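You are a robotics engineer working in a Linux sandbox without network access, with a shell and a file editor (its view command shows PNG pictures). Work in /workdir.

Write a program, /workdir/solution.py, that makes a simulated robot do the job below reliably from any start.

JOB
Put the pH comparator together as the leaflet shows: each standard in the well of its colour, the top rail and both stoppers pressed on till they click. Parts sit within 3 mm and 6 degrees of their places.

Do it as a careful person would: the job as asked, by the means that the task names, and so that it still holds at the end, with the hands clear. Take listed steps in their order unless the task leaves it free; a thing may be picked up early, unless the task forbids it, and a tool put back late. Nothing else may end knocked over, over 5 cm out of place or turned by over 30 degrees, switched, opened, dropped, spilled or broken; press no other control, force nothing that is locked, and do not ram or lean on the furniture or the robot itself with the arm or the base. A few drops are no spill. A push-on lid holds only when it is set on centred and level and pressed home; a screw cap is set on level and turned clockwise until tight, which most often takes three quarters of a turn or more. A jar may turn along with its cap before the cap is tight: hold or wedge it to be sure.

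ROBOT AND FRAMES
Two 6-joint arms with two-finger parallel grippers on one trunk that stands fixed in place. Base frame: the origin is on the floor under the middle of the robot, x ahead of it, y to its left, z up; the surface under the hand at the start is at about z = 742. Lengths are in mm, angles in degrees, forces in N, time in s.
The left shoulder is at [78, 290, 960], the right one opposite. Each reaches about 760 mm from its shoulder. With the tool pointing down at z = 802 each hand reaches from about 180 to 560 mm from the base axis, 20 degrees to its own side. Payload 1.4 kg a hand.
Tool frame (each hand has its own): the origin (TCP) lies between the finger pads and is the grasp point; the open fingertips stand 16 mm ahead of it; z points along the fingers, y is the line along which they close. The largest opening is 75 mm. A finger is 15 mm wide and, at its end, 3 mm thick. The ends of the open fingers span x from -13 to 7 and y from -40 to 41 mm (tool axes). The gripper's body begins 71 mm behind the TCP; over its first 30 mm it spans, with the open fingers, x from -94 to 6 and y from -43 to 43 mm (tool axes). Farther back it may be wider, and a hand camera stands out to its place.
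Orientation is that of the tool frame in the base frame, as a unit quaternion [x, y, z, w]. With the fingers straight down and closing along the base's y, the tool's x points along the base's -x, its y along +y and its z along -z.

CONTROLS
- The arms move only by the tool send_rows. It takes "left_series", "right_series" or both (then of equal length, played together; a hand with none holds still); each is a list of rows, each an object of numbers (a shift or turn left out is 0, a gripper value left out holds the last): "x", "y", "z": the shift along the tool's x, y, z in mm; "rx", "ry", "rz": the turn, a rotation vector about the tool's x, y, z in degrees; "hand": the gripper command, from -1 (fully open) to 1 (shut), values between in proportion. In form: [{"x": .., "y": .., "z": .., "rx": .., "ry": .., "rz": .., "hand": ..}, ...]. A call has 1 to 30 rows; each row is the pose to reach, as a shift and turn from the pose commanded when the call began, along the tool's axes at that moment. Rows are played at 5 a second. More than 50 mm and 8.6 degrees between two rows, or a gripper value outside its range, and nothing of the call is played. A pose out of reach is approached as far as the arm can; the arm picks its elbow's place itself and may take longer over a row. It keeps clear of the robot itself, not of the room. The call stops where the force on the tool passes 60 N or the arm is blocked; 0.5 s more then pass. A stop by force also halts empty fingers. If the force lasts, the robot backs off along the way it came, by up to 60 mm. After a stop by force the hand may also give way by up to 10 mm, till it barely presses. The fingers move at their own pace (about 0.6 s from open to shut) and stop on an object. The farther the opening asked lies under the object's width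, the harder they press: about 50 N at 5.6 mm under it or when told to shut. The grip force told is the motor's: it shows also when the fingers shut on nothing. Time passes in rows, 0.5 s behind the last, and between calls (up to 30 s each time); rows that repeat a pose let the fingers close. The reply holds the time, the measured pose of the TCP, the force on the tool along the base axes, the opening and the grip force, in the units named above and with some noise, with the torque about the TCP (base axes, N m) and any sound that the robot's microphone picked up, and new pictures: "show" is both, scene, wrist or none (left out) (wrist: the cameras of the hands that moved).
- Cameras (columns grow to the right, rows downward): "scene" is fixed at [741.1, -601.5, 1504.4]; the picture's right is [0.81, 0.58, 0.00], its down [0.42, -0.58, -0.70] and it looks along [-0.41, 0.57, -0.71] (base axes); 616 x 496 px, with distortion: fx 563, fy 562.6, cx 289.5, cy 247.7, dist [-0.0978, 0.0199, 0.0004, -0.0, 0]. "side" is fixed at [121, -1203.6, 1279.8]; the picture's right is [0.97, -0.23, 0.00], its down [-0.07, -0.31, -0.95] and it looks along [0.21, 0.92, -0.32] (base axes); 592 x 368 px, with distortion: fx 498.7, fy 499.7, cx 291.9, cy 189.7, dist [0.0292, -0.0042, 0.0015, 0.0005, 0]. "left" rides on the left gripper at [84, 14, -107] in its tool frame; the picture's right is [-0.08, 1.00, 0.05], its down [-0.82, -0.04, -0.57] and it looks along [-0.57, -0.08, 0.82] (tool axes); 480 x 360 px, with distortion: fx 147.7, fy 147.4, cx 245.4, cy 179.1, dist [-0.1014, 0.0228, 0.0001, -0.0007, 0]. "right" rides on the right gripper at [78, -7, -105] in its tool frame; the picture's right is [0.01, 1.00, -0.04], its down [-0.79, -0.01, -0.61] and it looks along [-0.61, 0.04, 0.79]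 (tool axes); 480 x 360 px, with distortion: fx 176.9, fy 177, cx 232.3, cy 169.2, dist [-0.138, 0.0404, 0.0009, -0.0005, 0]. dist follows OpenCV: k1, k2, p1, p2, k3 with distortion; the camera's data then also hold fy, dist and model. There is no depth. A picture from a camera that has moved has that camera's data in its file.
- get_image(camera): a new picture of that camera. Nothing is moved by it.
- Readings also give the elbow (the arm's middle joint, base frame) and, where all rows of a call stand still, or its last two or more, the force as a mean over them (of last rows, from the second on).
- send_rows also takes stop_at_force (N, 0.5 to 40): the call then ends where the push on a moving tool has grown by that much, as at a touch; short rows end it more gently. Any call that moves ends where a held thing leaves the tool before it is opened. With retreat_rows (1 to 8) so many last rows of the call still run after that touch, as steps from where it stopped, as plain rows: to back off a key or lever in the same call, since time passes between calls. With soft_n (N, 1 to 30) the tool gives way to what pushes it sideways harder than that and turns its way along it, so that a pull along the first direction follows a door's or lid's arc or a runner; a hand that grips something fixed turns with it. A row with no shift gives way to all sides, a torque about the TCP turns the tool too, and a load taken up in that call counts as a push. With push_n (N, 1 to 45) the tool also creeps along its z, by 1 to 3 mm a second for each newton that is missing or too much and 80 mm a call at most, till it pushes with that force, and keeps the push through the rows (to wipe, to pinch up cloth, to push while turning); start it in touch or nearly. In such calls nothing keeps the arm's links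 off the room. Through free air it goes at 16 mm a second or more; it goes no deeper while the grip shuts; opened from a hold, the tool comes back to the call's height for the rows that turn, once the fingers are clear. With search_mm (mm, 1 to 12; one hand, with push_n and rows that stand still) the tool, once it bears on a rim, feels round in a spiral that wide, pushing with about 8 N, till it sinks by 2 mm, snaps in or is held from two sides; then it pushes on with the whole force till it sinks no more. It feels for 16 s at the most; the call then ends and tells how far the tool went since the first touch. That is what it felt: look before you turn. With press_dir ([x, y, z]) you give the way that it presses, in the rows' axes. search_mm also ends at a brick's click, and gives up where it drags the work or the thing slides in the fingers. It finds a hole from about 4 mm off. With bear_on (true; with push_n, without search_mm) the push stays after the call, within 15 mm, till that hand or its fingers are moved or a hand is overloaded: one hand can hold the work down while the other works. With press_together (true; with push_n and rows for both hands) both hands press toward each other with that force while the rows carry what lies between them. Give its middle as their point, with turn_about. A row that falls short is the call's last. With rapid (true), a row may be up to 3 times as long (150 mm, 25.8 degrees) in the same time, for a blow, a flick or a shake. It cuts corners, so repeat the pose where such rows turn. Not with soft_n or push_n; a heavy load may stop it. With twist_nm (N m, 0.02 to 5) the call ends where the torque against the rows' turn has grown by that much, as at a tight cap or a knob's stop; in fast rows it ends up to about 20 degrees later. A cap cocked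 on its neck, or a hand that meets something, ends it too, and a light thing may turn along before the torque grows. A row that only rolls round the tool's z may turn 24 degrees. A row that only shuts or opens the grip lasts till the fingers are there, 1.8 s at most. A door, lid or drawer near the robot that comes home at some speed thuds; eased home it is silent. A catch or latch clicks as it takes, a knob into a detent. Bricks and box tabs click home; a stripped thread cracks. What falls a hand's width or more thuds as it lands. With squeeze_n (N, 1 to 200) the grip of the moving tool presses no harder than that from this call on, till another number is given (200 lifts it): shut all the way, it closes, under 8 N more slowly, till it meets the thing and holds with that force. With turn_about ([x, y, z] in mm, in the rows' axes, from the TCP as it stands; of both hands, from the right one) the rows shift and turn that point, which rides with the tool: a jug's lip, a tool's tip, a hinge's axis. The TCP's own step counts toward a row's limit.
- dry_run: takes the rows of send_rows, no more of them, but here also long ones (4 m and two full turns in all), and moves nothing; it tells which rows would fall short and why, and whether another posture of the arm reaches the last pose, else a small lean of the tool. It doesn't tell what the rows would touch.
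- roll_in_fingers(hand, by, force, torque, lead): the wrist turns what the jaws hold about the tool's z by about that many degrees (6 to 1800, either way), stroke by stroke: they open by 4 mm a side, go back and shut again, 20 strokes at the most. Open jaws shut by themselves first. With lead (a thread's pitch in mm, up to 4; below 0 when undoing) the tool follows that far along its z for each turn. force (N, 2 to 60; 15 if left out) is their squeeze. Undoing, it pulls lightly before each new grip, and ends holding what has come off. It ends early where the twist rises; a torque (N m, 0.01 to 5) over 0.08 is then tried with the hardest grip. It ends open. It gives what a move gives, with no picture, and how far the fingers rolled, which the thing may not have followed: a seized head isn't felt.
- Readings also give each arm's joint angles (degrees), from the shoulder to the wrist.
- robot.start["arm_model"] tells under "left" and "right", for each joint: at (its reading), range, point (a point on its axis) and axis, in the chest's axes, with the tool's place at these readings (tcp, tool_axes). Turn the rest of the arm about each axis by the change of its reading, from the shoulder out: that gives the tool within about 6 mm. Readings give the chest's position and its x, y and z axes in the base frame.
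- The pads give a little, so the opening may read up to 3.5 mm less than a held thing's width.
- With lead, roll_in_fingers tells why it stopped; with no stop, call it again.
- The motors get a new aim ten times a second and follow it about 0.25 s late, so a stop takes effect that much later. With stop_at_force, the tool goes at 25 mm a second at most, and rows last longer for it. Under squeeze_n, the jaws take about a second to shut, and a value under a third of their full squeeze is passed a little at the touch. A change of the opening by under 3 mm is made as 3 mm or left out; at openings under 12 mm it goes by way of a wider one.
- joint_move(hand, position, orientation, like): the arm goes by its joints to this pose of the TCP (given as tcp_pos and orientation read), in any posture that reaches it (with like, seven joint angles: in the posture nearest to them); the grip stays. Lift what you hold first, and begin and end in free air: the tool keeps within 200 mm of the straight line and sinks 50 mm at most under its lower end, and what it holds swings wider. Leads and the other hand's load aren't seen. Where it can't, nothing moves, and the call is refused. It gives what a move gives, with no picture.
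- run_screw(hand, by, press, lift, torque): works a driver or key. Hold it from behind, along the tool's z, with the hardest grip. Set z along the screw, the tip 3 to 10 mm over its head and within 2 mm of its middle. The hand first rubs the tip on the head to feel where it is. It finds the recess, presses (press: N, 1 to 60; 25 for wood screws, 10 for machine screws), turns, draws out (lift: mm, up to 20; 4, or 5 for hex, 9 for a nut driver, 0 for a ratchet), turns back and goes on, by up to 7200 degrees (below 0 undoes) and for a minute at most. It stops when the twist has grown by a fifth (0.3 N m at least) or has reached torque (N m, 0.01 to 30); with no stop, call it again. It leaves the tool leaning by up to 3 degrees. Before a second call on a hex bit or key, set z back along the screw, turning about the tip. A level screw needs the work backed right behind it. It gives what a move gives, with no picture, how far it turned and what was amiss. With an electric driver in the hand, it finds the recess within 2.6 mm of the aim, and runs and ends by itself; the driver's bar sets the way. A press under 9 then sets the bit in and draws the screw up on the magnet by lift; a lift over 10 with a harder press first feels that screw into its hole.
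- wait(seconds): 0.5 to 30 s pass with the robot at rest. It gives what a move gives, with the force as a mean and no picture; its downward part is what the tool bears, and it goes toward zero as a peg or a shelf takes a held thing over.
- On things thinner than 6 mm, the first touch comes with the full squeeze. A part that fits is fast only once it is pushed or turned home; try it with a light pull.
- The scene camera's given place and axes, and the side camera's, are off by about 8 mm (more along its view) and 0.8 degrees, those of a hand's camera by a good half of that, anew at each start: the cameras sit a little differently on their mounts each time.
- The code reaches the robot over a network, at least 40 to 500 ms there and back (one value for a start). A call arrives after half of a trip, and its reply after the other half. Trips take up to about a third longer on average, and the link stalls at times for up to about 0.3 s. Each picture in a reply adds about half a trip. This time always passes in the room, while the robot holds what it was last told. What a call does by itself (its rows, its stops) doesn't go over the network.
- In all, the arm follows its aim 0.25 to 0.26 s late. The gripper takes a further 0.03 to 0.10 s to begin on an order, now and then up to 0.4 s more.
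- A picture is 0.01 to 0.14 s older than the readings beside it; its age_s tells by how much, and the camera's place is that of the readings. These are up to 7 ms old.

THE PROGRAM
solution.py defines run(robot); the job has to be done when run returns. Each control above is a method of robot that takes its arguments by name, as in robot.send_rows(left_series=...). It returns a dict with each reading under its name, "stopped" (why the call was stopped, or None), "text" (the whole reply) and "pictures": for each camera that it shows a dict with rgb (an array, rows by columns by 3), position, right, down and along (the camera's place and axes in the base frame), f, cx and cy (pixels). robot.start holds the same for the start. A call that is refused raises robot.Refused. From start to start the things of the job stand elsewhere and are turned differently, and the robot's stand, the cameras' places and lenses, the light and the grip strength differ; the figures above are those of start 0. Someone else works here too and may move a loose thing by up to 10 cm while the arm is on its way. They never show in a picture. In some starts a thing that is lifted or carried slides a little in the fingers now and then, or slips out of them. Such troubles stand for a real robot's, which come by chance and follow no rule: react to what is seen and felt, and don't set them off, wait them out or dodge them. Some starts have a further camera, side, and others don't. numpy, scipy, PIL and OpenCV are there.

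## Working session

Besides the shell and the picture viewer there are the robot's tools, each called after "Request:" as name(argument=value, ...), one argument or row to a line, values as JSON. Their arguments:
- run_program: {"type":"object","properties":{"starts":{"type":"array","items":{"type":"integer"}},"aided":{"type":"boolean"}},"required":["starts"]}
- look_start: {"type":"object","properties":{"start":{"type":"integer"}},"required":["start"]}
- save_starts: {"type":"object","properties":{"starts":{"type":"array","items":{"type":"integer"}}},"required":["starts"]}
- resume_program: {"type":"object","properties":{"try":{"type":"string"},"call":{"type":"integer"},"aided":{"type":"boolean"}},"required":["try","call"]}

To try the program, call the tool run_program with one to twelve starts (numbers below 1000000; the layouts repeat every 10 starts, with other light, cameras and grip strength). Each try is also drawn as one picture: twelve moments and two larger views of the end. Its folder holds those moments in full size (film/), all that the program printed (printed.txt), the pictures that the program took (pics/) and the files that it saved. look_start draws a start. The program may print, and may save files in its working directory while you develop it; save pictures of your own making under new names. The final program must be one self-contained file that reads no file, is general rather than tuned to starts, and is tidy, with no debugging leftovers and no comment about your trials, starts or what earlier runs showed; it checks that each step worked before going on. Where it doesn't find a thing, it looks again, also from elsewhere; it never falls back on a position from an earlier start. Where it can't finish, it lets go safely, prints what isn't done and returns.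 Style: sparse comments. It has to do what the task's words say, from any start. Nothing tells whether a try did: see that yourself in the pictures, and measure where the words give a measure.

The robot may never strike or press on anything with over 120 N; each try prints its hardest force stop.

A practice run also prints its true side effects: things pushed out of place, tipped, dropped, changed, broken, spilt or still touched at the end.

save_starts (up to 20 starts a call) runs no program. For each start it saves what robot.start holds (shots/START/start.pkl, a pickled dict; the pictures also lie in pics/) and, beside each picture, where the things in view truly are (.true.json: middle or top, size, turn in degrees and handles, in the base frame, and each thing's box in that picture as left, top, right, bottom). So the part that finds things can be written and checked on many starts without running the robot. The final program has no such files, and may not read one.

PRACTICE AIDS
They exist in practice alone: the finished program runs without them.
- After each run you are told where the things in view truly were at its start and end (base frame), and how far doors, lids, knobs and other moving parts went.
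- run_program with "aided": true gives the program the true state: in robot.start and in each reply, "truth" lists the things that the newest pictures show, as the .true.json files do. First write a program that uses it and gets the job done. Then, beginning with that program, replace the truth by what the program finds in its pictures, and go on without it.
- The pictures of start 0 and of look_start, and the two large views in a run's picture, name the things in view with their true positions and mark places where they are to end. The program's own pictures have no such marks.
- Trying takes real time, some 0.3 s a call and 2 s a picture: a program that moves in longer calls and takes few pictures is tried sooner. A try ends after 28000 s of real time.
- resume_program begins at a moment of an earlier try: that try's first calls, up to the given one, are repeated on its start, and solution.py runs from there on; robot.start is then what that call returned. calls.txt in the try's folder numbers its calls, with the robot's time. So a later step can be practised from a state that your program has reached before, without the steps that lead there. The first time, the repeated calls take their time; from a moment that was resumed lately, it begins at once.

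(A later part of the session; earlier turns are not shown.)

Request:
run_program(
  starts=[0,1,2,3,4,5,6,7,8,9],
)

```text
start 0: the program ran to its end; ended at 64 s after 21 calls; force stops 0; side effects: none; picture: runs/007_start0/film.png
truly, at the start (base frame, mm): green standard middle [468.0, 286.0, 780.0], turned -167.0 degrees; purple standard middle [301.0, 206.0, 780.0], turned 159.0 degrees; orange standard middle [352.0, 274.0, 780.0], turned -172.0 degrees; blue standard middle [295.0, 268.0, 780.0], turned -149.0 degrees; red standard middle [417.0, 218.0, 780.0], turned 113.0 degrees; teal standard middle [407.0, 254.0, 780.0], turned 72.0 degrees; yellow standard middle [359.0, 212.0, 780.0], turned 149.0 degrees; opal screen middle [332.0, -287.0, 779.0], turned -81.0 degrees; comparator cell middle [510.0, -260.0, 775.0], turned -117.0 degrees; comparator cell middle [464.0, -303.0, 775.0], turned -138.0 degrees; indicator bottle middle [545.0, -316.0, 778.0], turned 158.0 degrees; top rail middle [342.0, -24.0, 764.0], turned -86.0 degrees; cell stopper middle [365.0, -193.0, 760.0], turned -65.0 degrees; cell stopper middle [382.0, -99.0, 760.0], turned 8.0 degrees; brown work board middle [446.0, -28.0, 755.0], turned -84.0 degrees; comparator block middle [472.0, -25.0, 785.0], turned -84.0 degrees
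truly, at the end (base frame, mm): green standard middle [468.0, 286.0, 780.0], turned -167.0 degrees; purple standard middle [301.0, 206.0, 780.0], turned 159.0 degrees; orange standard middle [352.0, 274.0, 780.0], turned -172.0 degrees; blue standard middle [295.0, 268.0, 780.0], turned -149.0 degrees; red standard middle [417.0, 218.0, 780.0], turned 113.0 degrees; teal standard middle [407.0, 254.0, 780.0], turned 72.0 degrees; yellow standard middle [359.0, 212.0, 780.0], turned 149.0 degrees; opal screen middle [332.0, -287.0, 779.0], turned -81.0 degrees; comparator cell middle [510.0, -260.0, 775.0], turned -117.0 degrees; comparator cell middle [464.0, -303.0, 775.0], turned -138.0 degrees; indicator bottle middle [545.0, -316.0, 778.0], turned 158.0 degrees; top rail middle [342.0, -24.0, 764.0], turned -86.0 degrees; cell stopper middle [365.0, -193.0, 760.0], turned -65.0 degrees; cell stopper middle [382.0, -99.0, 760.0], turned 8.0 degrees; comparator block middle [472.0, -25.0, 785.0], turned -84.0 degrees; brown work board middle [446.0, -28.0, 755.0], turned -84.0 degrees
673, in call
    o = getattr(robot, name)(**k)
           ~~~~~~~~~~~~^^
Refused: row 28 steps farther than a row can; nothing moved

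 cpu 1 pics 6

start 1: the program ran to its end; ended at 10 s after 7 calls; force stops 0; side effects: none; picture: runs/007_start1/film.png
truly, at the start (base frame, mm): green standard middle [527.0, 326.0, 770.0], turned -56.0 degrees; purple standard middle [563.0, 368.0, 770.0], turned 59.0 degrees; orange standard middle [464.0, 378.0, 770.0], turned 34.0 degrees; blue standard middle [519.0, 386.0, 770.0], turned -36.0 degrees; red standard middle [416.0, 311.0, 770.0], turned -153.0 degrees; teal standard middle [383.0, 365.0, 770.0], turned 88.0 degrees; yellow standard middle [472.0, 318.0, 770.0], turned -47.0 degrees; opal screen middle [482.0, -166.0, 769.0], turned 98.0 degrees; comparator cell middle [452.0, -141.0, 765.0], turned 152.0 degrees; comparator cell middle [546.0, -194.0, 765.0], turned 168.0 degrees; indicator bottle middle [604.0, -293.0, 761.0], turned 162.0 degrees; top rail middle [419.0, 170.0, 751.0], turned 108.0 degrees; cell stopper middle [674.0, -158.0, 750.0], turned -10.0 degrees; cell stopper middle [544.0, -299.0, 743.0], turned -167.0 degrees
truly, at the end (base frame, mm): green standard middle [527.0, 326.0, 770.0], turned -56.0 degrees; purple standard middle [563.0, 368.0, 770.0], turned 59.0 degrees; orange standard middle [464.0, 378.0, 770.0], turned 34.0 degrees; blue standard middle [519.0, 386.0, 770.0], turned -36.0 degrees; red standard middle [416.0, 311.0, 770.0], turned -153.0 degrees; teal standard middle [383.0, 365.0, 770.0], turned 88.0 degrees; yellow standard middle [472.0, 318.0, 770.0], turned -47.0 degrees; opal screen middle [482.0, -166.0, 769.0], turned 98.0 degrees; comparator cell middle [452.0, -141.0, 765.0], turned 152.0 degrees; comparator cell middle [546.0, -194.0, 765.0],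 turned 168.0 degrees; indicator bottle middle [604.0, -293.0, 761.0], turned 162.0 degrees; top rail middle [419.0, 170.0, 751.0], turned 108.0 degrees; cell stopper middle [674.0, -158.0, 750.0], turned -10.0 degrees; cell stopper middle [544.0, -299.0, 743.0], turned -167.0 degrees; comparator block middle [588.0, 94.0, 775.0], turned -82.0 degrees; brown work board middle [564.0, 91.0, 746.0], turned -82.0 degrees
 673, in call
    o = getattr(robot, name)(**k)
           ~~~~~~~~~~~~^^
Refused: row 5 steps farther than a row can; nothing moved

 cpu 1 pics 1

start 2: the program ran to its end; ended at 19 s after 9 calls; force stops 0; side effects: none; picture: runs/007_start2/film.png
truly, at the start (base frame, mm): green standard middle [553.0, 108.0, 766.0], turned 160.0 degrees; purple standard middle [452.0, 87.0, 766.0], turned 24.0 degrees; orange standard middle [503.0, 59.0, 766.0], turned -43.0 degrees; blue standard middle [510.0, 146.0, 766.0], turned -131.0 degrees; red standard middle [566.0, 144.0, 766.0], turned 142.0 degrees; teal standard middle [464.0, 126.0, 766.0], turned 79.0 degrees; yellow standard middle [608.0, 164.0, 766.0], turned -37.0 degrees; opal screen middle [436.0, -397.0, 766.0], turned 88.0 degrees; comparator cell middle [464.0, -494.0, 762.0], turned 161.0 degrees; comparator cell middle [416.0, -218.0, 762.0], turned -73.0 degrees; indicator bottle middle [550.0, -542.0, 757.0], turned 23.0 degrees; top rail middle [453.0, -158.0, 751.0], turned 88.0 degrees; cell stopper middle [537.0, -327.0, 747.0], turned -16.0 degrees; cell stopper middle [486.0, -244.0, 747.0], turned 77.0 degrees
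truly, at the end (base frame, mm): green standard middle [553.0, 108.0, 766.0], turned 160.0 degrees; purple standard middle [452.0, 87.0, 766.0], turned 24.0 degrees; orange standard middle [503.0, 59.0, 766.0], turned -43.0 degrees; blue standard middle [510.0, 146.0, 766.0], turned -131.0 degrees; red standard middle [566.0, 144.0, 766.0], turned 142.0 degrees; teal standard middle [464.0, 126.0, 766.0], turned 79.0 degrees; yellow standard middle [608.0, 164.0, 766.0], turned -37.0 degrees; opal screen middle [436.0, -397.0, 766.0], turned 88.0 degrees; comparator cell middle [464.0, -494.0, 762.0], turned 161.0 degrees; comparator cell middle [416.0, -218.0, 762.0], turned -73.0 degrees; indicator bottle middle [550.0, -542.0, 757.0], turned 23.0 degrees; top rail middle [453.0, -158.0, 751.0], turned 88.0 degrees; cell stopper middle [537.0, -327.0, 747.0], turned -16.0 degrees; cell stopper middle [486.0, -244.0, 747.0], turned 77.0 degrees; brown work board middle [561.0, -155.0, 742.0], turned -92.0 degrees; comparator block middle [585.0, -156.0, 771.0], turned -92.0 degrees
673, in call
    o = getattr(robot, name)(**k)
           ~~~~~~~~~~~~^^
Refused: row 13 steps farther than a row can; nothing moved

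 cpu 1 pics 2

start 3: the program ran to its end; ended at 25 s after 10 calls; force stops 0; side effects: none; picture: runs/007_start3/film.png
truly, at the start (base frame, mm): green standard middle [438.0, 276.0, 782.0], turned 120.0 degrees; purple standard middle [562.0, 246.0, 782.0], turned -86.0 degrees; orange standard middle [558.0, 306.0, 782.0], turned -140.0 degrees; blue standard middle [604.0, 336.0, 782.0], turned 45.0 degrees; red standard middle [486.0, 323.0, 782.0], turned -20.0 degrees; teal standard middle [496.0, 266.0, 782.0], turned -31.0 degrees; yellow standard middle [451.0, 239.0, 782.0], turned 77.0 degrees; opal screen middle [490.0, -255.0, 781.0], turned 107.0 degrees; comparator cell middle [543.0, -324.0, 777.0], turned 74.0 degrees; comparator cell middle [440.0, -342.0, 770.0], turned 47.0 degrees; indicator bottle middle [630.0, -398.0, 773.0], turned 150.0 degrees; top rail middle [501.0, 215.0, 760.0], turned 6.0 degrees; cell stopper middle [526.0, -164.0, 762.0], turned 165.0 degrees; cell stopper middle [425.0, -122.0, 755.0], turned -49.0 degrees
truly, at the end (base frame, mm): green standard middle [438.0, 276.0, 782.0], turned 120.0 degrees; purple standard middle [562.0, 246.0, 782.0], turned -86.0 degrees; orange standard middle [558.0, 306.0, 782.0], turned -140.0 degrees; blue standard middle [604.0, 336.0, 782.0], turned 45.0 degrees; red standard middle [486.0, 323.0, 782.0], turned -20.0 degrees; teal standard middle [496.0, 266.0, 782.0], turned -31.0 degrees; yellow standard middle [451.0, 239.0, 782.0], turned 77.0 degrees; opal screen middle [490.0, -255.0, 781.0], turned 107.0 degrees; comparator cell middle [543.0, -324.0, 777.0], turned 74.0 degrees; comparator cell middle [440.0, -342.0, 770.0], turned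 47.0 degrees; indicator bottle middle [630.0, -398.0, 773.0], turned 150.0 degrees; top rail middle [501.0, 215.0, 760.0], turned 6.0 degrees; cell stopper middle [526.0, -164.0, 762.0], turned 165.0 degrees; cell stopper middle [425.0, -122.0, 755.0], turned -49.0 degrees; brown work board middle [583.0, 11.0, 758.0], turned -86.0 degrees; comparator block middle [607.0, 12.0, 786.0], turned -86.0 degrees
673, in call
    o = getattr(robot, name)(**k)
           ~~~~~~~~~~~~^^
Refused: row 16 steps farther than a row can; nothing moved

 cpu 1 pics 2

start 4: the program ran to its end; ended at 28 s after 11 calls; force stops 0; side effects: none; picture: runs/007_start4/film.png
truly, at the start (base frame, mm): green standard middle [379.0, 254.0, 768.0], turned 15.0 degrees; purple standard middle [419.0, 327.0, 768.0], turned -93.0 degrees; orange standard middle [323.0, 240.0, 768.0], turned 67.0 degrees; blue standard middle [364.0, 314.0, 768.0], turned 87.0 degrees; red standard middle [251.0, 262.0, 768.0], turned 76.0 degrees; teal standard middle [268.0, 226.0, 768.0], turned 75.0 degrees; yellow standard middle [308.0, 300.0, 768.0], turned 163.0 degrees; opal screen middle [403.0, -250.0, 767.0], turned 100.0 degrees; comparator cell middle [369.0, -128.0, 763.0], turned 130.0 degrees; comparator cell middle [532.0, -214.0, 763.0], turned 61.0 degrees; indicator bottle middle [591.0, -258.0, 766.0], turned -95.0 degrees; top rail middle [308.0, 72.0, 751.0], turned -68.0 degrees; cell stopper middle [408.0, -385.0, 740.0], turned -42.0 degrees; cell stopper middle [308.0, -151.0, 740.0], turned -133.0 degrees; brown work board middle [442.0, 20.0, 743.0], turned -76.0 degrees; comparator block middle [466.0, 26.0, 772.0], turned -76.0 degrees
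truly, at the end (base frame, mm): green standard middle [379.0, 254.0, 768.0], turned 15.0 degrees; purple standard middle [419.0, 327.0, 768.0], turned -93.0 degrees; orange standard middle [323.0, 240.0, 768.0], turned 67.0 degrees; blue standard middle [364.0, 314.0, 768.0], turned 87.0 degrees; red standard middle [251.0, 262.0, 768.0], turned 76.0 degrees; teal standard middle [268.0, 226.0, 768.0], turned 75.0 degrees; yellow standard middle [308.0, 300.0, 768.0], turned 163.0 degrees; opal screen middle [403.0, -250.0, 767.0], turned 100.0 degrees; comparator cell middle [369.0, -128.0, 763.0], turned 130.0 degrees; comparator cell middle [532.0, -214.0, 763.0], turned 61.0 degrees; indicator bottle middle [591.0, -258.0, 766.0], turned -95.0 degrees; top rail middle [308.0, 72.0, 751.0], turned -68.0 degrees; cell stopper middle [408.0, -385.0, 740.0], turned -42.0 degrees; cell stopper middle [308.0, -151.0, 740.0], turned -133.0 degrees; comparator block middle [466.0, 26.0, 772.0], turned -76.0 degrees; brown work board middle [442.0, 20.0, 743.0], turned -76.0 degrees
673, in call
    o = getattr(robot, name)(**k)
           ~~~~~~~~~~~~^^
Refused: row 14 steps farther than a row can; nothing moved

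 cpu 1 pics 2

start 5: the program ran to its end; ended at 22 s after 9 calls; force stops 0; side effects: none; picture: runs/007_start5/film.png
truly, at the start (base frame, mm): green standard middle [335.0, 217.0, 783.0], turned 12.0 degrees; purple standard middle [400.0, 162.0, 783.0], turned -66.0 degrees; orange standard middle [457.0, 169.0, 783.0], turned -68.0 degrees; blue standard middle [463.0, 211.0, 783.0], turned -41.0 degrees; red standard middle [401.0, 203.0, 783.0], turned -50.0 degrees; teal standard middle [342.0, 155.0, 783.0], turned -113.0 degrees; yellow standard middle [507.0, 238.0, 783.0], turned 179.0 degrees; opal screen middle [404.0, -339.0, 782.0], turned 97.0 degrees; comparator cell middle [352.0, -188.0, 778.0], turned -4.0 degrees; comparator cell middle [509.0, -337.0, 778.0], turned 38.0 degrees; indicator bottle middle [513.0, -471.0, 773.0], turned -177.0 degrees; top rail middle [398.0, -69.0, 766.0], turned 97.0 degrees; cell stopper middle [430.0, -306.0, 762.0], turned -54.0 degrees; cell stopper middle [536.0, -245.0, 762.0], turned 114.0 degrees; brown work board middle [492.0, -74.0, 758.0], turned -83.0 degrees; comparator block middle [517.0, -71.0, 787.0], turned -83.0 degrees
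truly, at the end (base frame, mm): green standard middle [335.0, 217.0, 783.0], turned 12.0 degrees; blue standard middle [463.0, 211.0, 783.0], turned -41.0 degrees; red standard middle [401.0, 203.0, 783.0], turned -50.0 degrees; teal standard middle [342.0, 155.0, 783.0], turned -113.0 degrees; yellow standard middle [507.0, 238.0, 783.0], turned 179.0 degrees; opal screen middle [404.0, -339.0, 782.0], turned 97.0 degrees; comparator cell middle [352.0, -188.0, 778.0], turned -4.0 degrees; comparator cell middle [509.0, -337.0, 778.0], turned 38.0 degrees; indicator bottle middle [513.0, -471.0, 773.0], turned -177.0 degrees; top rail middle [398.0, -69.0, 766.0], turned 97.0 degrees; cell stopper middle [430.0, -306.0, 762.0], turned -54.0 degrees; cell stopper middle [536.0, -245.0, 762.0], turned 114.0 degrees; comparator block middle [517.0, -71.0, 787.0], turned -83.0 degrees; brown work board middle [492.0, -74.0, 758.0], turned -83.0 degrees; comparator leaflet middle [797.0, 21.0, 878.0], turned -85.0 degrees
673, in call
    o = getattr(robot, name)(**k)
           ~~~~~~~~~~~~^^
Refused: row 13 steps farther than a row can; nothing moved

 cpu 1 pics 2

start 6: the program ran to its end; ended at 233 s after 91 calls; force stops 0; side effects: none; picture: runs/007_start6/film.png
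truly, at the start (base frame, mm): green standard middle [330.0, 269.0, 782.0], turned -92.0 degrees; purple standard middle [356.0, 233.0, 782.0], turned -80.0 degrees; orange standard middle [288.0, 195.0, 782.0], turned -154.0 degrees; blue standard middle [288.0, 284.0, 782.0], turned 19.0 degrees; red standard middle [411.0, 215.0, 782.0], turned 111.0 degrees; teal standard middle [459.0, 315.0, 782.0], turned 42.0 degrees; yellow standard middle [402.0, 305.0, 782.0], turned 64.0 degrees; opal screen middle [381.0, -255.0, 781.0], turned 95.0 degrees; comparator cell middle [433.0, -367.0, 777.0], turned -125.0 degrees; comparator cell middle [563.0, -254.0, 777.0], turned 128.0 degrees; indicator bottle middle [472.0, -406.0, 772.0], turned 41.0 degrees; top rail middle [348.0, -6.0, 765.0], turned 107.0 degrees; cell stopper middle [512.0, -152.0, 761.0], turned 18.0 degrees; cell stopper middle [412.0, -235.0, 761.0], turned 15.0 degrees; brown work board middle [462.0, 3.0, 757.0], turned -80.0 degrees; comparator block middle [486.0, 7.0, 786.0], turned -80.0 degrees
truly, at the end (base frame, mm): green standard middle [330.0, 269.0, 782.0], turned -92.0 degrees; purple standard middle [356.0, 233.0, 782.0], turned -80.0 degrees; orange standard middle [288.0, 195.0, 782.0], turned -154.0 degrees; blue standard middle [288.0, 284.0, 782.0], turned 19.0 degrees; red standard middle [411.0, 215.0, 782.0], turned 111.0 degrees; teal standard middle [459.0, 315.0, 782.0], turned 42.0 degrees; yellow standard middle [402.0, 305.0, 782.0], turned 64.0 degrees; opal screen middle [381.0, -255.0, 781.0], turned 95.0 degrees; comparator cell middle [433.0, -367.0, 777.0], turned -125.0 degrees; comparator cell middle [563.0, -254.0, 777.0], turned 128.0 degrees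; indicator bottle middle [472.0, -406.0, 772.0], turned 41.0 degrees; top rail middle [348.0, -6.0, 765.0], turned 107.0 degrees; cell stopper middle [512.0, -152.0, 761.0], turned 18.0 degrees; cell stopper middle [412.0, -235.0, 761.0], turned 15.0 degrees
 cpu 5 pics 37

start 7: the program ran to its end; ended at 134 s after 52 calls; force stops 0; side effects: none; picture: runs/007_start7/film.png
truly, at the start (base frame, mm): green standard middle [472.0, 45.0, 768.0], turned 61.0 degrees; purple standard middle [528.0, 38.0, 768.0], turned 63.0 degrees; orange standard middle [472.0, 135.0, 768.0], turned -129.0 degrees; blue standard middle [396.0, 71.0, 768.0], turned 177.0 degrees; red standard middle [423.0, 113.0, 768.0], turned 40.0 degrees; teal standard middle [592.0, 92.0, 768.0], turned 168.0 degrees; yellow standard middle [533.0, 127.0, 768.0], turned 70.0 degrees; opal screen middle [355.0, -434.0, 767.0], turned 83.0 degrees; comparator cell middle [376.0, -578.0, 756.0], turned 18.0 degrees; comparator cell middle [423.0, -366.0, 764.0], turned -118.0 degrees; indicator bottle middle [483.0, -545.0, 766.0], turned -101.0 degrees; top rail middle [416.0, -106.0, 752.0], turned -83.0 degrees; cell stopper middle [324.0, -269.0, 741.0], turned 39.0 degrees; cell stopper middle [308.0, -523.0, 748.0], turned -28.0 degrees; comparator block middle [528.0, -205.0, 773.0], turned -97.0 degrees; brown work board middle [503.0, -202.0, 744.0], turned -97.0 degrees
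truly, at the end (base frame, mm): green standard middle [472.0, 45.0, 768.0], turned 61.0 degrees; purple standard middle [528.0, 38.0, 768.0], turned 63.0 degrees; orange standard middle [472.0, 135.0, 768.0], turned -129.0 degrees; blue standard middle [396.0, 71.0, 768.0], turned 177.0 degrees; red standard middle [423.0, 113.0, 768.0], turned 40.0 degrees; teal standard middle [592.0, 92.0, 768.0], turned 168.0 degrees; yellow standard middle [533.0, 127.0, 768.0], turned 70.0 degrees; opal screen middle [355.0, -434.0, 767.0], turned 83.0 degrees; comparator cell middle [376.0, -578.0, 756.0], turned 18.0 degrees; comparator cell middle [423.0, -366.0, 764.0], turned -118.0 degrees; indicator bottle middle [483.0, -545.0, 766.0], turned -101.0 degrees; top rail middle [416.0, -106.0, 752.0], turned -83.0 degrees; cell stopper middle [324.0, -269.0, 741.0], turned 39.0 degrees; cell stopper middle [308.0, -523.0, 748.0], turned -28.0 degrees; comparator block middle [528.0, -205.0, 773.0], turned -97.0 degrees; brown work board middle [503.0, -202.0, 744.0], turned -97.0 degrees
 673, in call
    o = getattr(robot, name)(**k)
           ~~~~~~~~~~~~^^
Refused: row 5 steps farther than a row can; nothing moved

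 cpu 3 pics 19

start 8: the program ran to its end; ended at 275 s after 92 calls; force stops 0; side effects: none; picture: runs/007_start8/film.png
truly, at the start (base frame, mm): green standard middle [327.0, 181.0, 770.0], turned -56.0 degrees; purple standard middle [384.0, 240.0, 770.0], turned -79.0 degrees; orange standard middle [381.0, 202.0, 770.0], turned 115.0 degrees; blue standard middle [495.0, 237.0, 770.0], turned -127.0 degrees; red standard middle [440.0, 238.0, 770.0], turned 7.0 degrees; teal standard middle [329.0, 241.0, 770.0], turned 31.0 degrees; yellow standard middle [438.0, 178.0, 770.0], turned 2.0 degrees; opal screen middle [316.0, -298.0, 769.0], turned 89.0 degrees; comparator cell middle [522.0, -360.0, 766.0], turned 114.0 degrees; comparator cell middle [352.0, -267.0, 766.0], turned 4.0 degrees; indicator bottle middle [378.0, -491.0, 761.0], turned -137.0 degrees; top rail middle [340.0, -37.0, 755.0], turned 89.0 degrees; cell stopper middle [414.0, -346.0, 751.0], turned -151.0 degrees; cell stopper middle [307.0, -48.0, 751.0], turned 30.0 degrees; comparator block middle [461.0, -59.0, 775.0], turned -91.0 degrees; brown work board middle [437.0, -58.0, 746.0], turned -91.0 degrees
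truly, at the end (base frame, mm): green standard middle [327.0, 181.0, 770.0], turned -56.0 degrees; purple standard middle [384.0, 240.0, 770.0], turned -79.0 degrees; orange standard middle [381.0, 202.0, 770.0], turned 115.0 degrees; blue standard middle [495.0, 237.0, 770.0], turned -127.0 degrees; red standard middle [440.0, 238.0, 770.0], turned 7.0 degrees; teal standard middle [329.0, 241.0, 770.0], turned 31.0 degrees; yellow standard middle [438.0, 178.0, 770.0], turned 2.0 degrees; opal screen middle [316.0, -298.0, 769.0], turned 89.0 degrees; comparator cell middle [522.0, -360.0, 766.0], turned 114.0 degrees; comparator cell middle [352.0, -267.0, 766.0], turned 4.0 degrees; indicator bottle middle [378.0, -491.0, 761.0], turned -137.0 degrees; top rail middle [340.0, -37.0, 755.0], turned 89.0 degrees; cell stopper middle [414.0, -346.0, 751.0], turned -151.0 degrees; cell stopper middle [307.0, -48.0, 751.0], turned 30.0 degrees
 cpu 5 pics 37

start 9: the program ran to its end; ended at 20 s after 9 calls; force stops 0; side effects: none; picture: runs/007_start9/film.png
truly, at the start (base frame, mm): green standard middle [478.0, 34.0, 772.0], turned -117.0 degrees; purple standard middle [596.0, 16.0, 772.0], turned -5.0 degrees; orange standard middle [537.0, 25.0, 772.0], turned -94.0 degrees; blue standard middle [462.0, 88.0, 772.0], turned 154.0 degrees; red standard middle [603.0, 107.0, 772.0], turned 154.0 degrees; teal standard middle [665.0, 70.0, 772.0], turned -161.0 degrees; yellow standard middle [547.0, 89.0, 772.0], turned 173.0 degrees; opal screen middle [397.0, -474.0, 771.0], turned 81.0 degrees; comparator cell middle [465.0, -402.0, 767.0], turned -130.0 degrees; comparator cell middle [384.0, -369.0, 767.0], turned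 -36.0 degrees; indicator bottle middle [458.0, -519.0, 770.0], turned -126.0 degrees; top rail middle [447.0, -191.0, 755.0], turned 76.0 degrees; cell stopper middle [392.0, -250.0, 751.0], turned -67.0 degrees; cell stopper middle [438.0, -483.0, 751.0], turned -135.0 degrees; brown work board middle [561.0, -236.0, 746.0], turned -99.0 degrees; comparator block middle [586.0, -240.0, 777.0], turned -99.0 degrees
truly, at the end (base frame, mm): green standard middle [478.0, 34.0, 772.0], turned -117.0 degrees; purple standard middle [596.0, 16.0, 772.0], turned -5.0 degrees; orange standard middle [537.0, 25.0, 772.0], turned -94.0 degrees; blue standard middle [462.0, 88.0, 772.0], turned 154.0 degrees; red standard middle [603.0, 107.0, 772.0], turned 154.0 degrees; teal standard middle [665.0, 70.0, 772.0], turned -161.0 degrees; yellow standard middle [547.0, 89.0, 772.0], turned 173.0 degrees; opal screen middle [397.0, -474.0, 771.0], turned 81.0 degrees; comparator cell middle [465.0, -402.0, 767.0], turned -130.0 degrees; comparator cell middle [384.0, -369.0, 767.0], turned -36.0 degrees; indicator bottle middle [458.0, -519.0, 770.0], turned -126.0 degrees; top rail middle [447.0, -191.0, 755.0], turned 76.0 degrees; cell stopper middle [392.0, -250.0, 751.0], turned -67.0 degrees; cell stopper middle [438.0, -483.0, 751.0], turned -135.0 degrees; brown work board middle [561.0, -236.0, 746.0], turned -99.0 degrees; comparator block middle [586.0, -240.0, 777.0], turned -99.0 degrees
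673, in call
    o = getattr(robot, name)(**k)
           ~~~~~~~~~~~~^^
Refused: row 14 steps farther than a row can; nothing moved

 cpu 1 pics 2
```

```bash
cd /workdir && ls && wc -l src/* && cat src/a_geom.py src/b_kit.py src/c_vis.py
```

```text
dev
fit0.pkl
mont.py
pics
runs
shots
solution.py
src
start0
t.py
t2.py
t3.py
t4.py
tr.py
up.py
v
  177 src/a_geom.py
   22 src/b_kit.py
  144 src/c_vis.py
  257 src/d_arm.py
   58 src/x_survey.py
   47 src/z_dev.py
  705 total
"""Assemble the pH comparator with two soft arms guided by their hand cameras.

All planning is done in the kit's frame: the origin lies on the board under the green well, x points
from the wells to the screen's slot, y toward the red well, z up. The wells are 30 units apart, so a
unit is about a millimetre; each arm measures the true scale along with its own errors.
"""
import itertools

import cv2
import numpy as np
from numpy.linalg import inv, norm
from scipy.spatial.transform import Rotation

DOWN = np.diag([-1.0, 1.0, -1.0])
UP = np.array([0.0, 0.0, 1.0])


class Trouble(Exception):
    """A step did not work out."""


# ---------------------------------------------------------------- geometry

def pose(p=(0, 0, 0), R=np.eye(3)):
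    p, R = np.asarray(p, float), np.asarray(R, float)
    T = np.zeros(np.broadcast_shapes(p.shape[:-1], R.shape[:-2]) + (4, 4))
    T[..., :3, :3], T[..., :3, 3], T[..., 3, 3] = R, p, 1
    return T


def apply(T, X):
    return np.asarray(X, float) @ np.swapaxes(T[..., :3, :3], -1, -2) + (T[:3, 3] if T.ndim == 2 else T[..., None, :3, 3])


def turn(vector):
    return cv2.Rodrigues(np.radians(np.asarray(vector, float)))[0]


def about(axis, angle):
    a = np.radians(angle)
    R = np.zeros(np.shape(a) + (3, 3))
    i, j = (axis + 1) % 3, (axis + 2) % 3
    R[..., axis, axis] = 1
    R[..., i, i] = R[..., j, j] = np.cos(a)
    R[..., j, i] = np.sin(a)
    R[..., i, j] = -R[..., j, i]
    return R


def aim(yaw, pitch=0.0, roll=0.0):
    """Tool orientation with the fingers down, swung by pitch toward the heading yaw."""
    return about(2, yaw) @ about(1, -np.asarray(pitch)) @ about(0, roll) @ DOWN


def nudged(T, v):
    return pose(T[:3, 3] + v[:3], turn(v[3:]) @ T[:3, :3])


def shifted(T, d):
    return pose(T[..., :3, 3] + d, T[..., :3, :3])


def offset(A, B):
    """The shift and turn that take pose B to pose A."""
    return np.r_[A[:3, 3] - B[:3, 3], Rotation.from_matrix(A[:3, :3] @ B[:3, :3].T).as_rotvec(degrees=True)]


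def heading(v):
    return np.degrees(np.arctan2(v[..., 1], v[..., 0]))


def tilt(T):
    return np.degrees(np.arccos(np.clip(T[..., 2, 2], -1, 1)))


def wrap(a, period=360):
    return (a + period / 2) % period - period / 2


def grid(*axes):
    return np.array(list(itertools.product(*axes)), float).T


def jacobian(f, x, h=1e-3):
    r = f(x)
    return r, np.array([(f(x + h * e) - r) / h for e in np.eye(len(x))]).T


def circle(centre, r, n):
    """Edge samples: each row holds a point and the edge's direction there."""
    a = (np.arange(n) + 0.5) * 2 * np.pi / n
    return np.c_[centre + r * np.c_[np.cos(a), np.sin(a), 0 * a], -np.sin(a), np.cos(a), 0 * a]


def line(a, b, spacing):
    a, d = np.array(a, float), np.subtract(b, a)
    n = max(1, int(round(norm(d) / spacing)))
    return np.c_[a + (np.arange(n)[:, None] + 0.5) / n * d, np.tile(d / norm(d), (n, 1))]


def rectangle(x0, x1, y0, y1, z, spacing):
    c = [(x0, y0, z), (x1, y0, z), (x1, y1, z), (x0, y1, z)]
    return np.concatenate([line(c[i - 1], c[i], spacing) for i in range(4)])


class Box:
    def __init__(self, x0, x1, y0, y1, z0, z1):
        self.lo, self.hi = np.array([x0, y0, z0], float), np.array([x1, y1, z1], float)

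    def distance(self, X):
        d = np.maximum(self.lo - X, X - self.hi)
        return norm(np.maximum(d, 0), axis=-1) + np.minimum(d.max(-1), 0)

    def hides(self, eye, X, grow):
        d = eye - X + 1e-9
        a, b = (self.lo - grow - X) / d, (self.hi + grow - X) / d
        return np.maximum(np.minimum(a, b).max(-1), 0) < np.minimum(np.maximum(a, b).min(-1), 1)

    def edges(self, eye, spacing):
        (x0, y0, z0), (x1, y1, z1) = self.lo, self.hi
        return np.concatenate([rectangle(x0, x1, y0, y1, z, spacing) for z in (z0, z1)]
                              + [line((x, y, z0), (x, y, z1), spacing) for x in (x0, x1) for y in (y0, y1)])


class Cylinder:
    def __init__(self, r, z0, z1, y=0.0):
        self.r, self.z0, self.z1, self.c = r, z0, z1, np.array([0.0, y])

    def distance(self, X):
        a = norm(X[..., :2] - self.c, axis=-1) - self.r
        b = np.maximum(self.z0 - X[..., 2], X[..., 2] - self.z1)
        return np.hypot(np.maximum(a, 0), np.maximum(b, 0)) + np.minimum(np.maximum(a, b), 0)

    def hides(self, eye, X, grow):
        d = eye - X + 1e-9
        a, b = (self.z0 - grow - X[..., 2]) / d[..., 2], (self.z1 + grow - X[..., 2]) / d[..., 2]
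        lo, hi = np.maximum(np.minimum(a, b), 0), np.minimum(np.maximum(a, b), 1)
        e, d = X[..., :2] - self.c, d[..., :2]
        t = np.clip(-(e * d).sum(-1) / (d * d).sum(-1), lo, hi)
        return (lo < hi) & (norm(e + t[..., None] * d, axis=-1) < self.r + grow)

    def edges(self, eye, spacing):
        out = [circle((*self.c, z), self.r, max(8, int(6.3 * self.r / spacing))) for z in (self.z0, self.z1)]
        d = eye[:2] - self.c
        for side in (-1, 1):
            a = np.arctan2(d[1], d[0]) + side * np.arccos(min(1, self.r / (norm(d) + 1e-9)))
            e = self.c + self.r * np.array([np.cos(a), np.sin(a)])
            out.append(line((*e, self.z0), (*e, self.z1), spacing))
        return np.concatenate(out)


class Thing:
    """A rigid body of boxes and cylinders; T is its pose, or None while it is not found."""

    def __init__(self, name, solids, marks=(), spacing=2.5, T=None):
        self.name, self.kind = name, name.split()[-1]
        self.solids, self.marks, self.spacing, self.T = solids, list(marks), spacing, T

    def at(self, T):
        return Thing(self.name, self.solids, self.marks, self.spacing, T)

    def distance(self, X):
        X = apply(inv(self.T), X)
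        return np.min([s.distance(X) for s in self.solids], axis=0)

    def hides(self, eye, X, grow):
        back = inv(self.T)
        eye, X = apply(back, eye), apply(back, X)
        return np.any([s.hides(eye, X, grow) for s in self.solids], axis=0)

    def edges(self, eye):
        """The edge samples, in the body's own frame, that it doesn't hide from eye."""
        eye = apply(inv(self.T), eye)
        E = np.concatenate([s.edges(eye, self.spacing) for s in self.solids] + self.marks)
        return E[~np.any([s.hides(eye, E[:, :3], -0.25) for s in self.solids], axis=0)]


# ---------------------------------------------------------------- the kit

HUES = {"purple": 280, "blue": 225, "teal": 185, "green": 120, "yellow": 50, "orange": 25, "red": 0}
RINGS = np.array([(0, 30 * i, 26.0) for i in range(-3, 4)])
TABLE_Z = -7.7
FIXTURE = Thing(
    "comparator block",
    [Box(-58.8, -17.7, -126.2, 126.2, 0, 20), Box(-17.7, 27.1, -126.2, 126.2, 0, 25.4),
     Cylinder(8.1, 25.4, 66.4, -116.3), Cylinder(8.1, 25.4, 66.4, 116.3)],
    [circle(c, r, n) for c in RINGS for r, n in ((6.95, 12), (11.1, 16))]
    + [circle((-40.3, y, 20), r, 16) for y, r in ((-67.5, 13.4), (15, 9.5), (74.9, 9.5))]
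    + [circle((0, y, 66.4), 4.1, 8) for y in (-116.3, 116.3)]
    + [rectangle(13.2, 17.8, -102.1, 102.1, 25.4, 10), line((-10.6, -105, 26), (-10.6, 105, 26), 10),
       rectangle(-193.7, 112.3, -353.9, 353.9, 0, 12)],
    spacing=6, T=pose())
SAFE_Z = 95

# The finger's outline, station by station: z, x from, x to, thickness (tool frame, mm).
FINGER = np.array([[16, -2, 6, 2.5], [5, -10, 6, 4.5], [-6, -18, 6, 7], [-35, -39, 7, 16],
                   [-53, -55, 7, 23], [-60, -90, 7, 24], [-71, -90, 7, 24]])


# ---------------------------------------------------------------- pictures

class View:
    """A picture with its lens; T is the camera's pose."""

    def __init__(self, picture):
        self.image = picture["rgb"].astype(np.float32)
        self.size = np.array(self.image.shape[1::-1])
        self.f = np.array([picture["f"], picture.get("fy", picture["f"])])
        self.c = np.array([picture["cx"], picture["cy"]])
        self.dist = np.array(picture.get("dist", np.zeros(5)))
        axes = np.c_[picture["right"], picture["down"], picture["along"]]
        self.T = pose(picture["position"], Rotation.from_matrix(axes).as_matrix())
        self.mask = np.zeros(self.image.shape[:2], np.uint8)
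        r = np.linspace(0, 4, 400)
        bent = r * (1 + self.dist[0] * r ** 2 + self.dist[1] * r ** 4 + self.dist[4] * r ** 6)
        n = np.argmax((np.gradient(bent) <= 0) | (bent * self.f[0] > 0.55 * norm(self.size)) | (r == 4))
        self.radii = bent[:n], r[:n]

    @property
    def eye(self):
        return self.T[:3, 3]

    def lens(self, X):
        z = np.maximum(X[..., 2], 1e-3)
        x, y = X[..., 0] / z, X[..., 1] / z
        valid = x * x + y * y <= self.radii[1][-1] ** 2
        r = np.minimum(x * x + y * y, self.radii[1][-1] ** 2)
        k1, k2, p1, p2, k3 = self.dist
        g = 1 + r * (k1 + r * (k2 + r * k3))
        return np.stack([x * g + valid * (2 * p1 * x * y + p2 * (r + 2 * x * x)),
                         y * g + valid * (p1 * (r + 2 * y * y) + 2 * p2 * x * y)], -1) * self.f + self.c

    def project(self, X, T=None):
        T = self.T if T is None else T
        return self.lens((X - T[:3, 3]) @ T[:3, :3])

    def on_plane(self, u, z):
        v = (np.asarray(u, float) - self.c) / self.f
        r = norm(v, axis=-1, keepdims=True) + 1e-9
        d = np.concatenate([v * np.interp(r, *self.radii) / r, np.ones_like(r)], -1) @ self.T[:3, :3].T
        return self.eye + d * (z - self.eye[2]) / d[..., 2:]

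    def sample(self, u, image=None):
        image = self.image if image is None else image
        n = u.size // 2
        flat = np.zeros((n // 1000 + 1, 1000, 2), np.float32)
        flat.reshape(-1, 2)[:n] = np.clip(u.reshape(-1, 2), -9, 9999)
        out = cv2.remap(image, flat, None, cv2.INTER_LINEAR, borderMode=cv2.BORDER_REPLICATE)
        return out.reshape(-1, *image.shape[2:])[:n].reshape(u.shape[:-1] + image.shape[2:])

    def clear(self, u, margin=2):
        return ((u > margin) & (u < self.size - 1 - margin)).all(-1) & (self.sample(u, self.mask) == 0)

    def sees(self, X, things):
        seen = self.clear(self.project(X))
        for thing in things:
            seen &= ~thing.hides(self.eye, X, -0.3 if thing is FIXTURE else 1.0)
        return seen

    def match(self, X, along, reach):
        """Seek edges across the projected samples: their pixels, normals and strengths from 0 to 1."""
        u = self.project(X)
        t = self.project(X + 0.2 * along) - u
        t /= norm(t, axis=1, keepdims=True) + 1e-9
        n = np.c_[t[:, 1], -t[:, 0]]
        k = np.arange(-reach - 1.5, reach + 1.51, 0.5)
        across = u[:, None] + k[:, None] * n[:, None]
        I = sum(self.sample(across + s * t[:, None]) for s in (-0.7, 0, 0.7)) / 3
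        g = norm(I[:, 4:] + I[:, 3:-1] - I[:, 1:-3] - I[:, :-4], axis=2) / 5.2
        k = k[3:-3]
        peak = (g[:, 1:-1] >= g[:, :-2]) & (g[:, 1:-1] > g[:, 2:])
        score = peak * np.sqrt(g[:, 1:-1]) * np.exp(-0.5 * (k / reach) ** 2)
        i, j = np.arange(len(X)), score.argmax(1)
        a, b, c = g[i, j], g[i, j + 1], g[i, j + 2]
        d = np.clip(k[j] + 0.25 * (a - c) / np.minimum(a - 2 * b + c, -1e-6), -reach, reach)
        return u + n * d[:, None], n, peak.any(1) * np.clip((b - 1.5) / 6, 0, 1)


class Matches:
    """The edges of one thing as found in one view."""

    def __init__(self, view, thing, others, reach):
        E = thing.edges(view.eye)
        E = E[view.sees(apply(thing.T, E[:, :3]), others)]
        self.view, self.X = view, E[:, :3]
        self.u, self.n, self.strength = view.match(apply(thing.T, self.X), E[:, 3:] @ thing.T[:3, :3].T, reach)
        self.weight = self.strength / (1 + (self.miss(thing.T) / (0.22 * reach)) ** 2)

    def miss(self, T, camera=None):
        return ((self.view.project(apply(T, self.X), camera) - self.u) * self.n).sum(1)

    def residual(self, T, camera=None):
        return self.miss(T, camera) * np.sqrt(self.weight) / 0.6


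def locate_camera(view, spread, others, rings=None):
    """Fit view.T to the fixture's edges, given its covariance. Returns the information they hold."""
    T0, prior, v = view.T, inv(spread), np.zeros(6)
    doubt = 3 * np.sqrt(np.trace(spread[3:, 3:])) + 0.7 * np.sqrt(np.trace(spread[:3, :3]))
    for _ in range(4 if rings else 0):
        r, A = jacobian(lambda x: (view.project(RINGS[list(rings)], nudged(T0, x)) - list(rings.values())).ravel(), v)
        v = v - np.linalg.solve(A.T @ A + prior, A.T @ r + prior @ v)
    for reach in (6, 5, 4, 3, 3, 2, 2, 2) if rings or doubt > 2.5 else (3, 2, 2, 2):
        view.T = nudged(T0, v)
        m = Matches(view, FIXTURE, others, reach)
        r, A = jacobian(lambda x: m.residual(FIXTURE.T, nudged(T0, x)), v)
        v = v - np.linalg.solve(A.T @ A + prior, A.T @ r + prior @ v)
    view.T = nudged(T0, v)
    view.support = m.weight.sum() / (len(m.weight) + 20)
    return A.T @ A, (A.T @ A + prior) @ v


def hue_strength(rgb, hue):
    a, b = rgb[..., 0] - (rgb[..., 1] + rgb[..., 2]) / 2, 0.866 * (rgb[..., 1] - rgb[..., 2])
    c, s = float(np.cos(np.radians(hue))), float(np.sin(np.radians(hue)))
    return np.maximum(0, a * c + b * s - 1.3 * np.abs(b * c - a * s))


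def find_rings(view, centre, half, yaws):
    """Seek the row of coloured wells on the level plane round centre: {ring's index: pixel}."""
    step, pad = 1.5, 90
    g = np.arange(-half, half, step)
    u = view.project(np.stack(np.broadcast_arrays(centre[0] + g[:, None], centre[1] + g, centre[2]), -1))
    top = view.sample(u) * view.clear(u)[..., None]
    r = np.hypot(*np.mgrid[-12:13, -12:13]) * step
    ring, rest = np.exp(-0.5 * ((r - 9.5) / 2.5) ** 2), 2.0 * (r < 4) + ((r > 14) & (r < 18))
    maps = [cv2.filter2D(hue_strength(top, h), -1, ring / ring.sum() - rest / rest.sum()) for h in HUES.values()]
    soft = [np.pad(np.sqrt(np.maximum(cv2.dilate(m, np.ones((3, 3))), 0)), pad) for m in maps]
    best, n = -1, len(g)
    for yaw, pitch in itertools.product(np.radians(yaws), np.arange(26, 36)):
        steps = np.round(np.arange(-3, 4)[:, None] * pitch / step * [-np.sin(yaw), np.cos(yaw)]).astype(int)
        total = sum(m[pad + i:pad + i + n, pad + j:pad + j + n] for m, (i, j) in zip(soft, steps))
        if total.max() > best:
            best, cells = total.max(), np.unravel_index(total.argmax(), total.shape) + steps
    rings = {}
    for k, (i, j) in enumerate(cells):
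        if 3 <= min(i, j) and max(i, j) < n - 3:
            near = maps[k][i - 3:i + 4, j - 3:j + 4]
            if near.max() > 4:
                rings[k] = u[i - 3:i + 4, j - 3:j + 4].reshape(-1, 2)[near.argmax()]
    return rings if len(rings) >= 5 else {}
```

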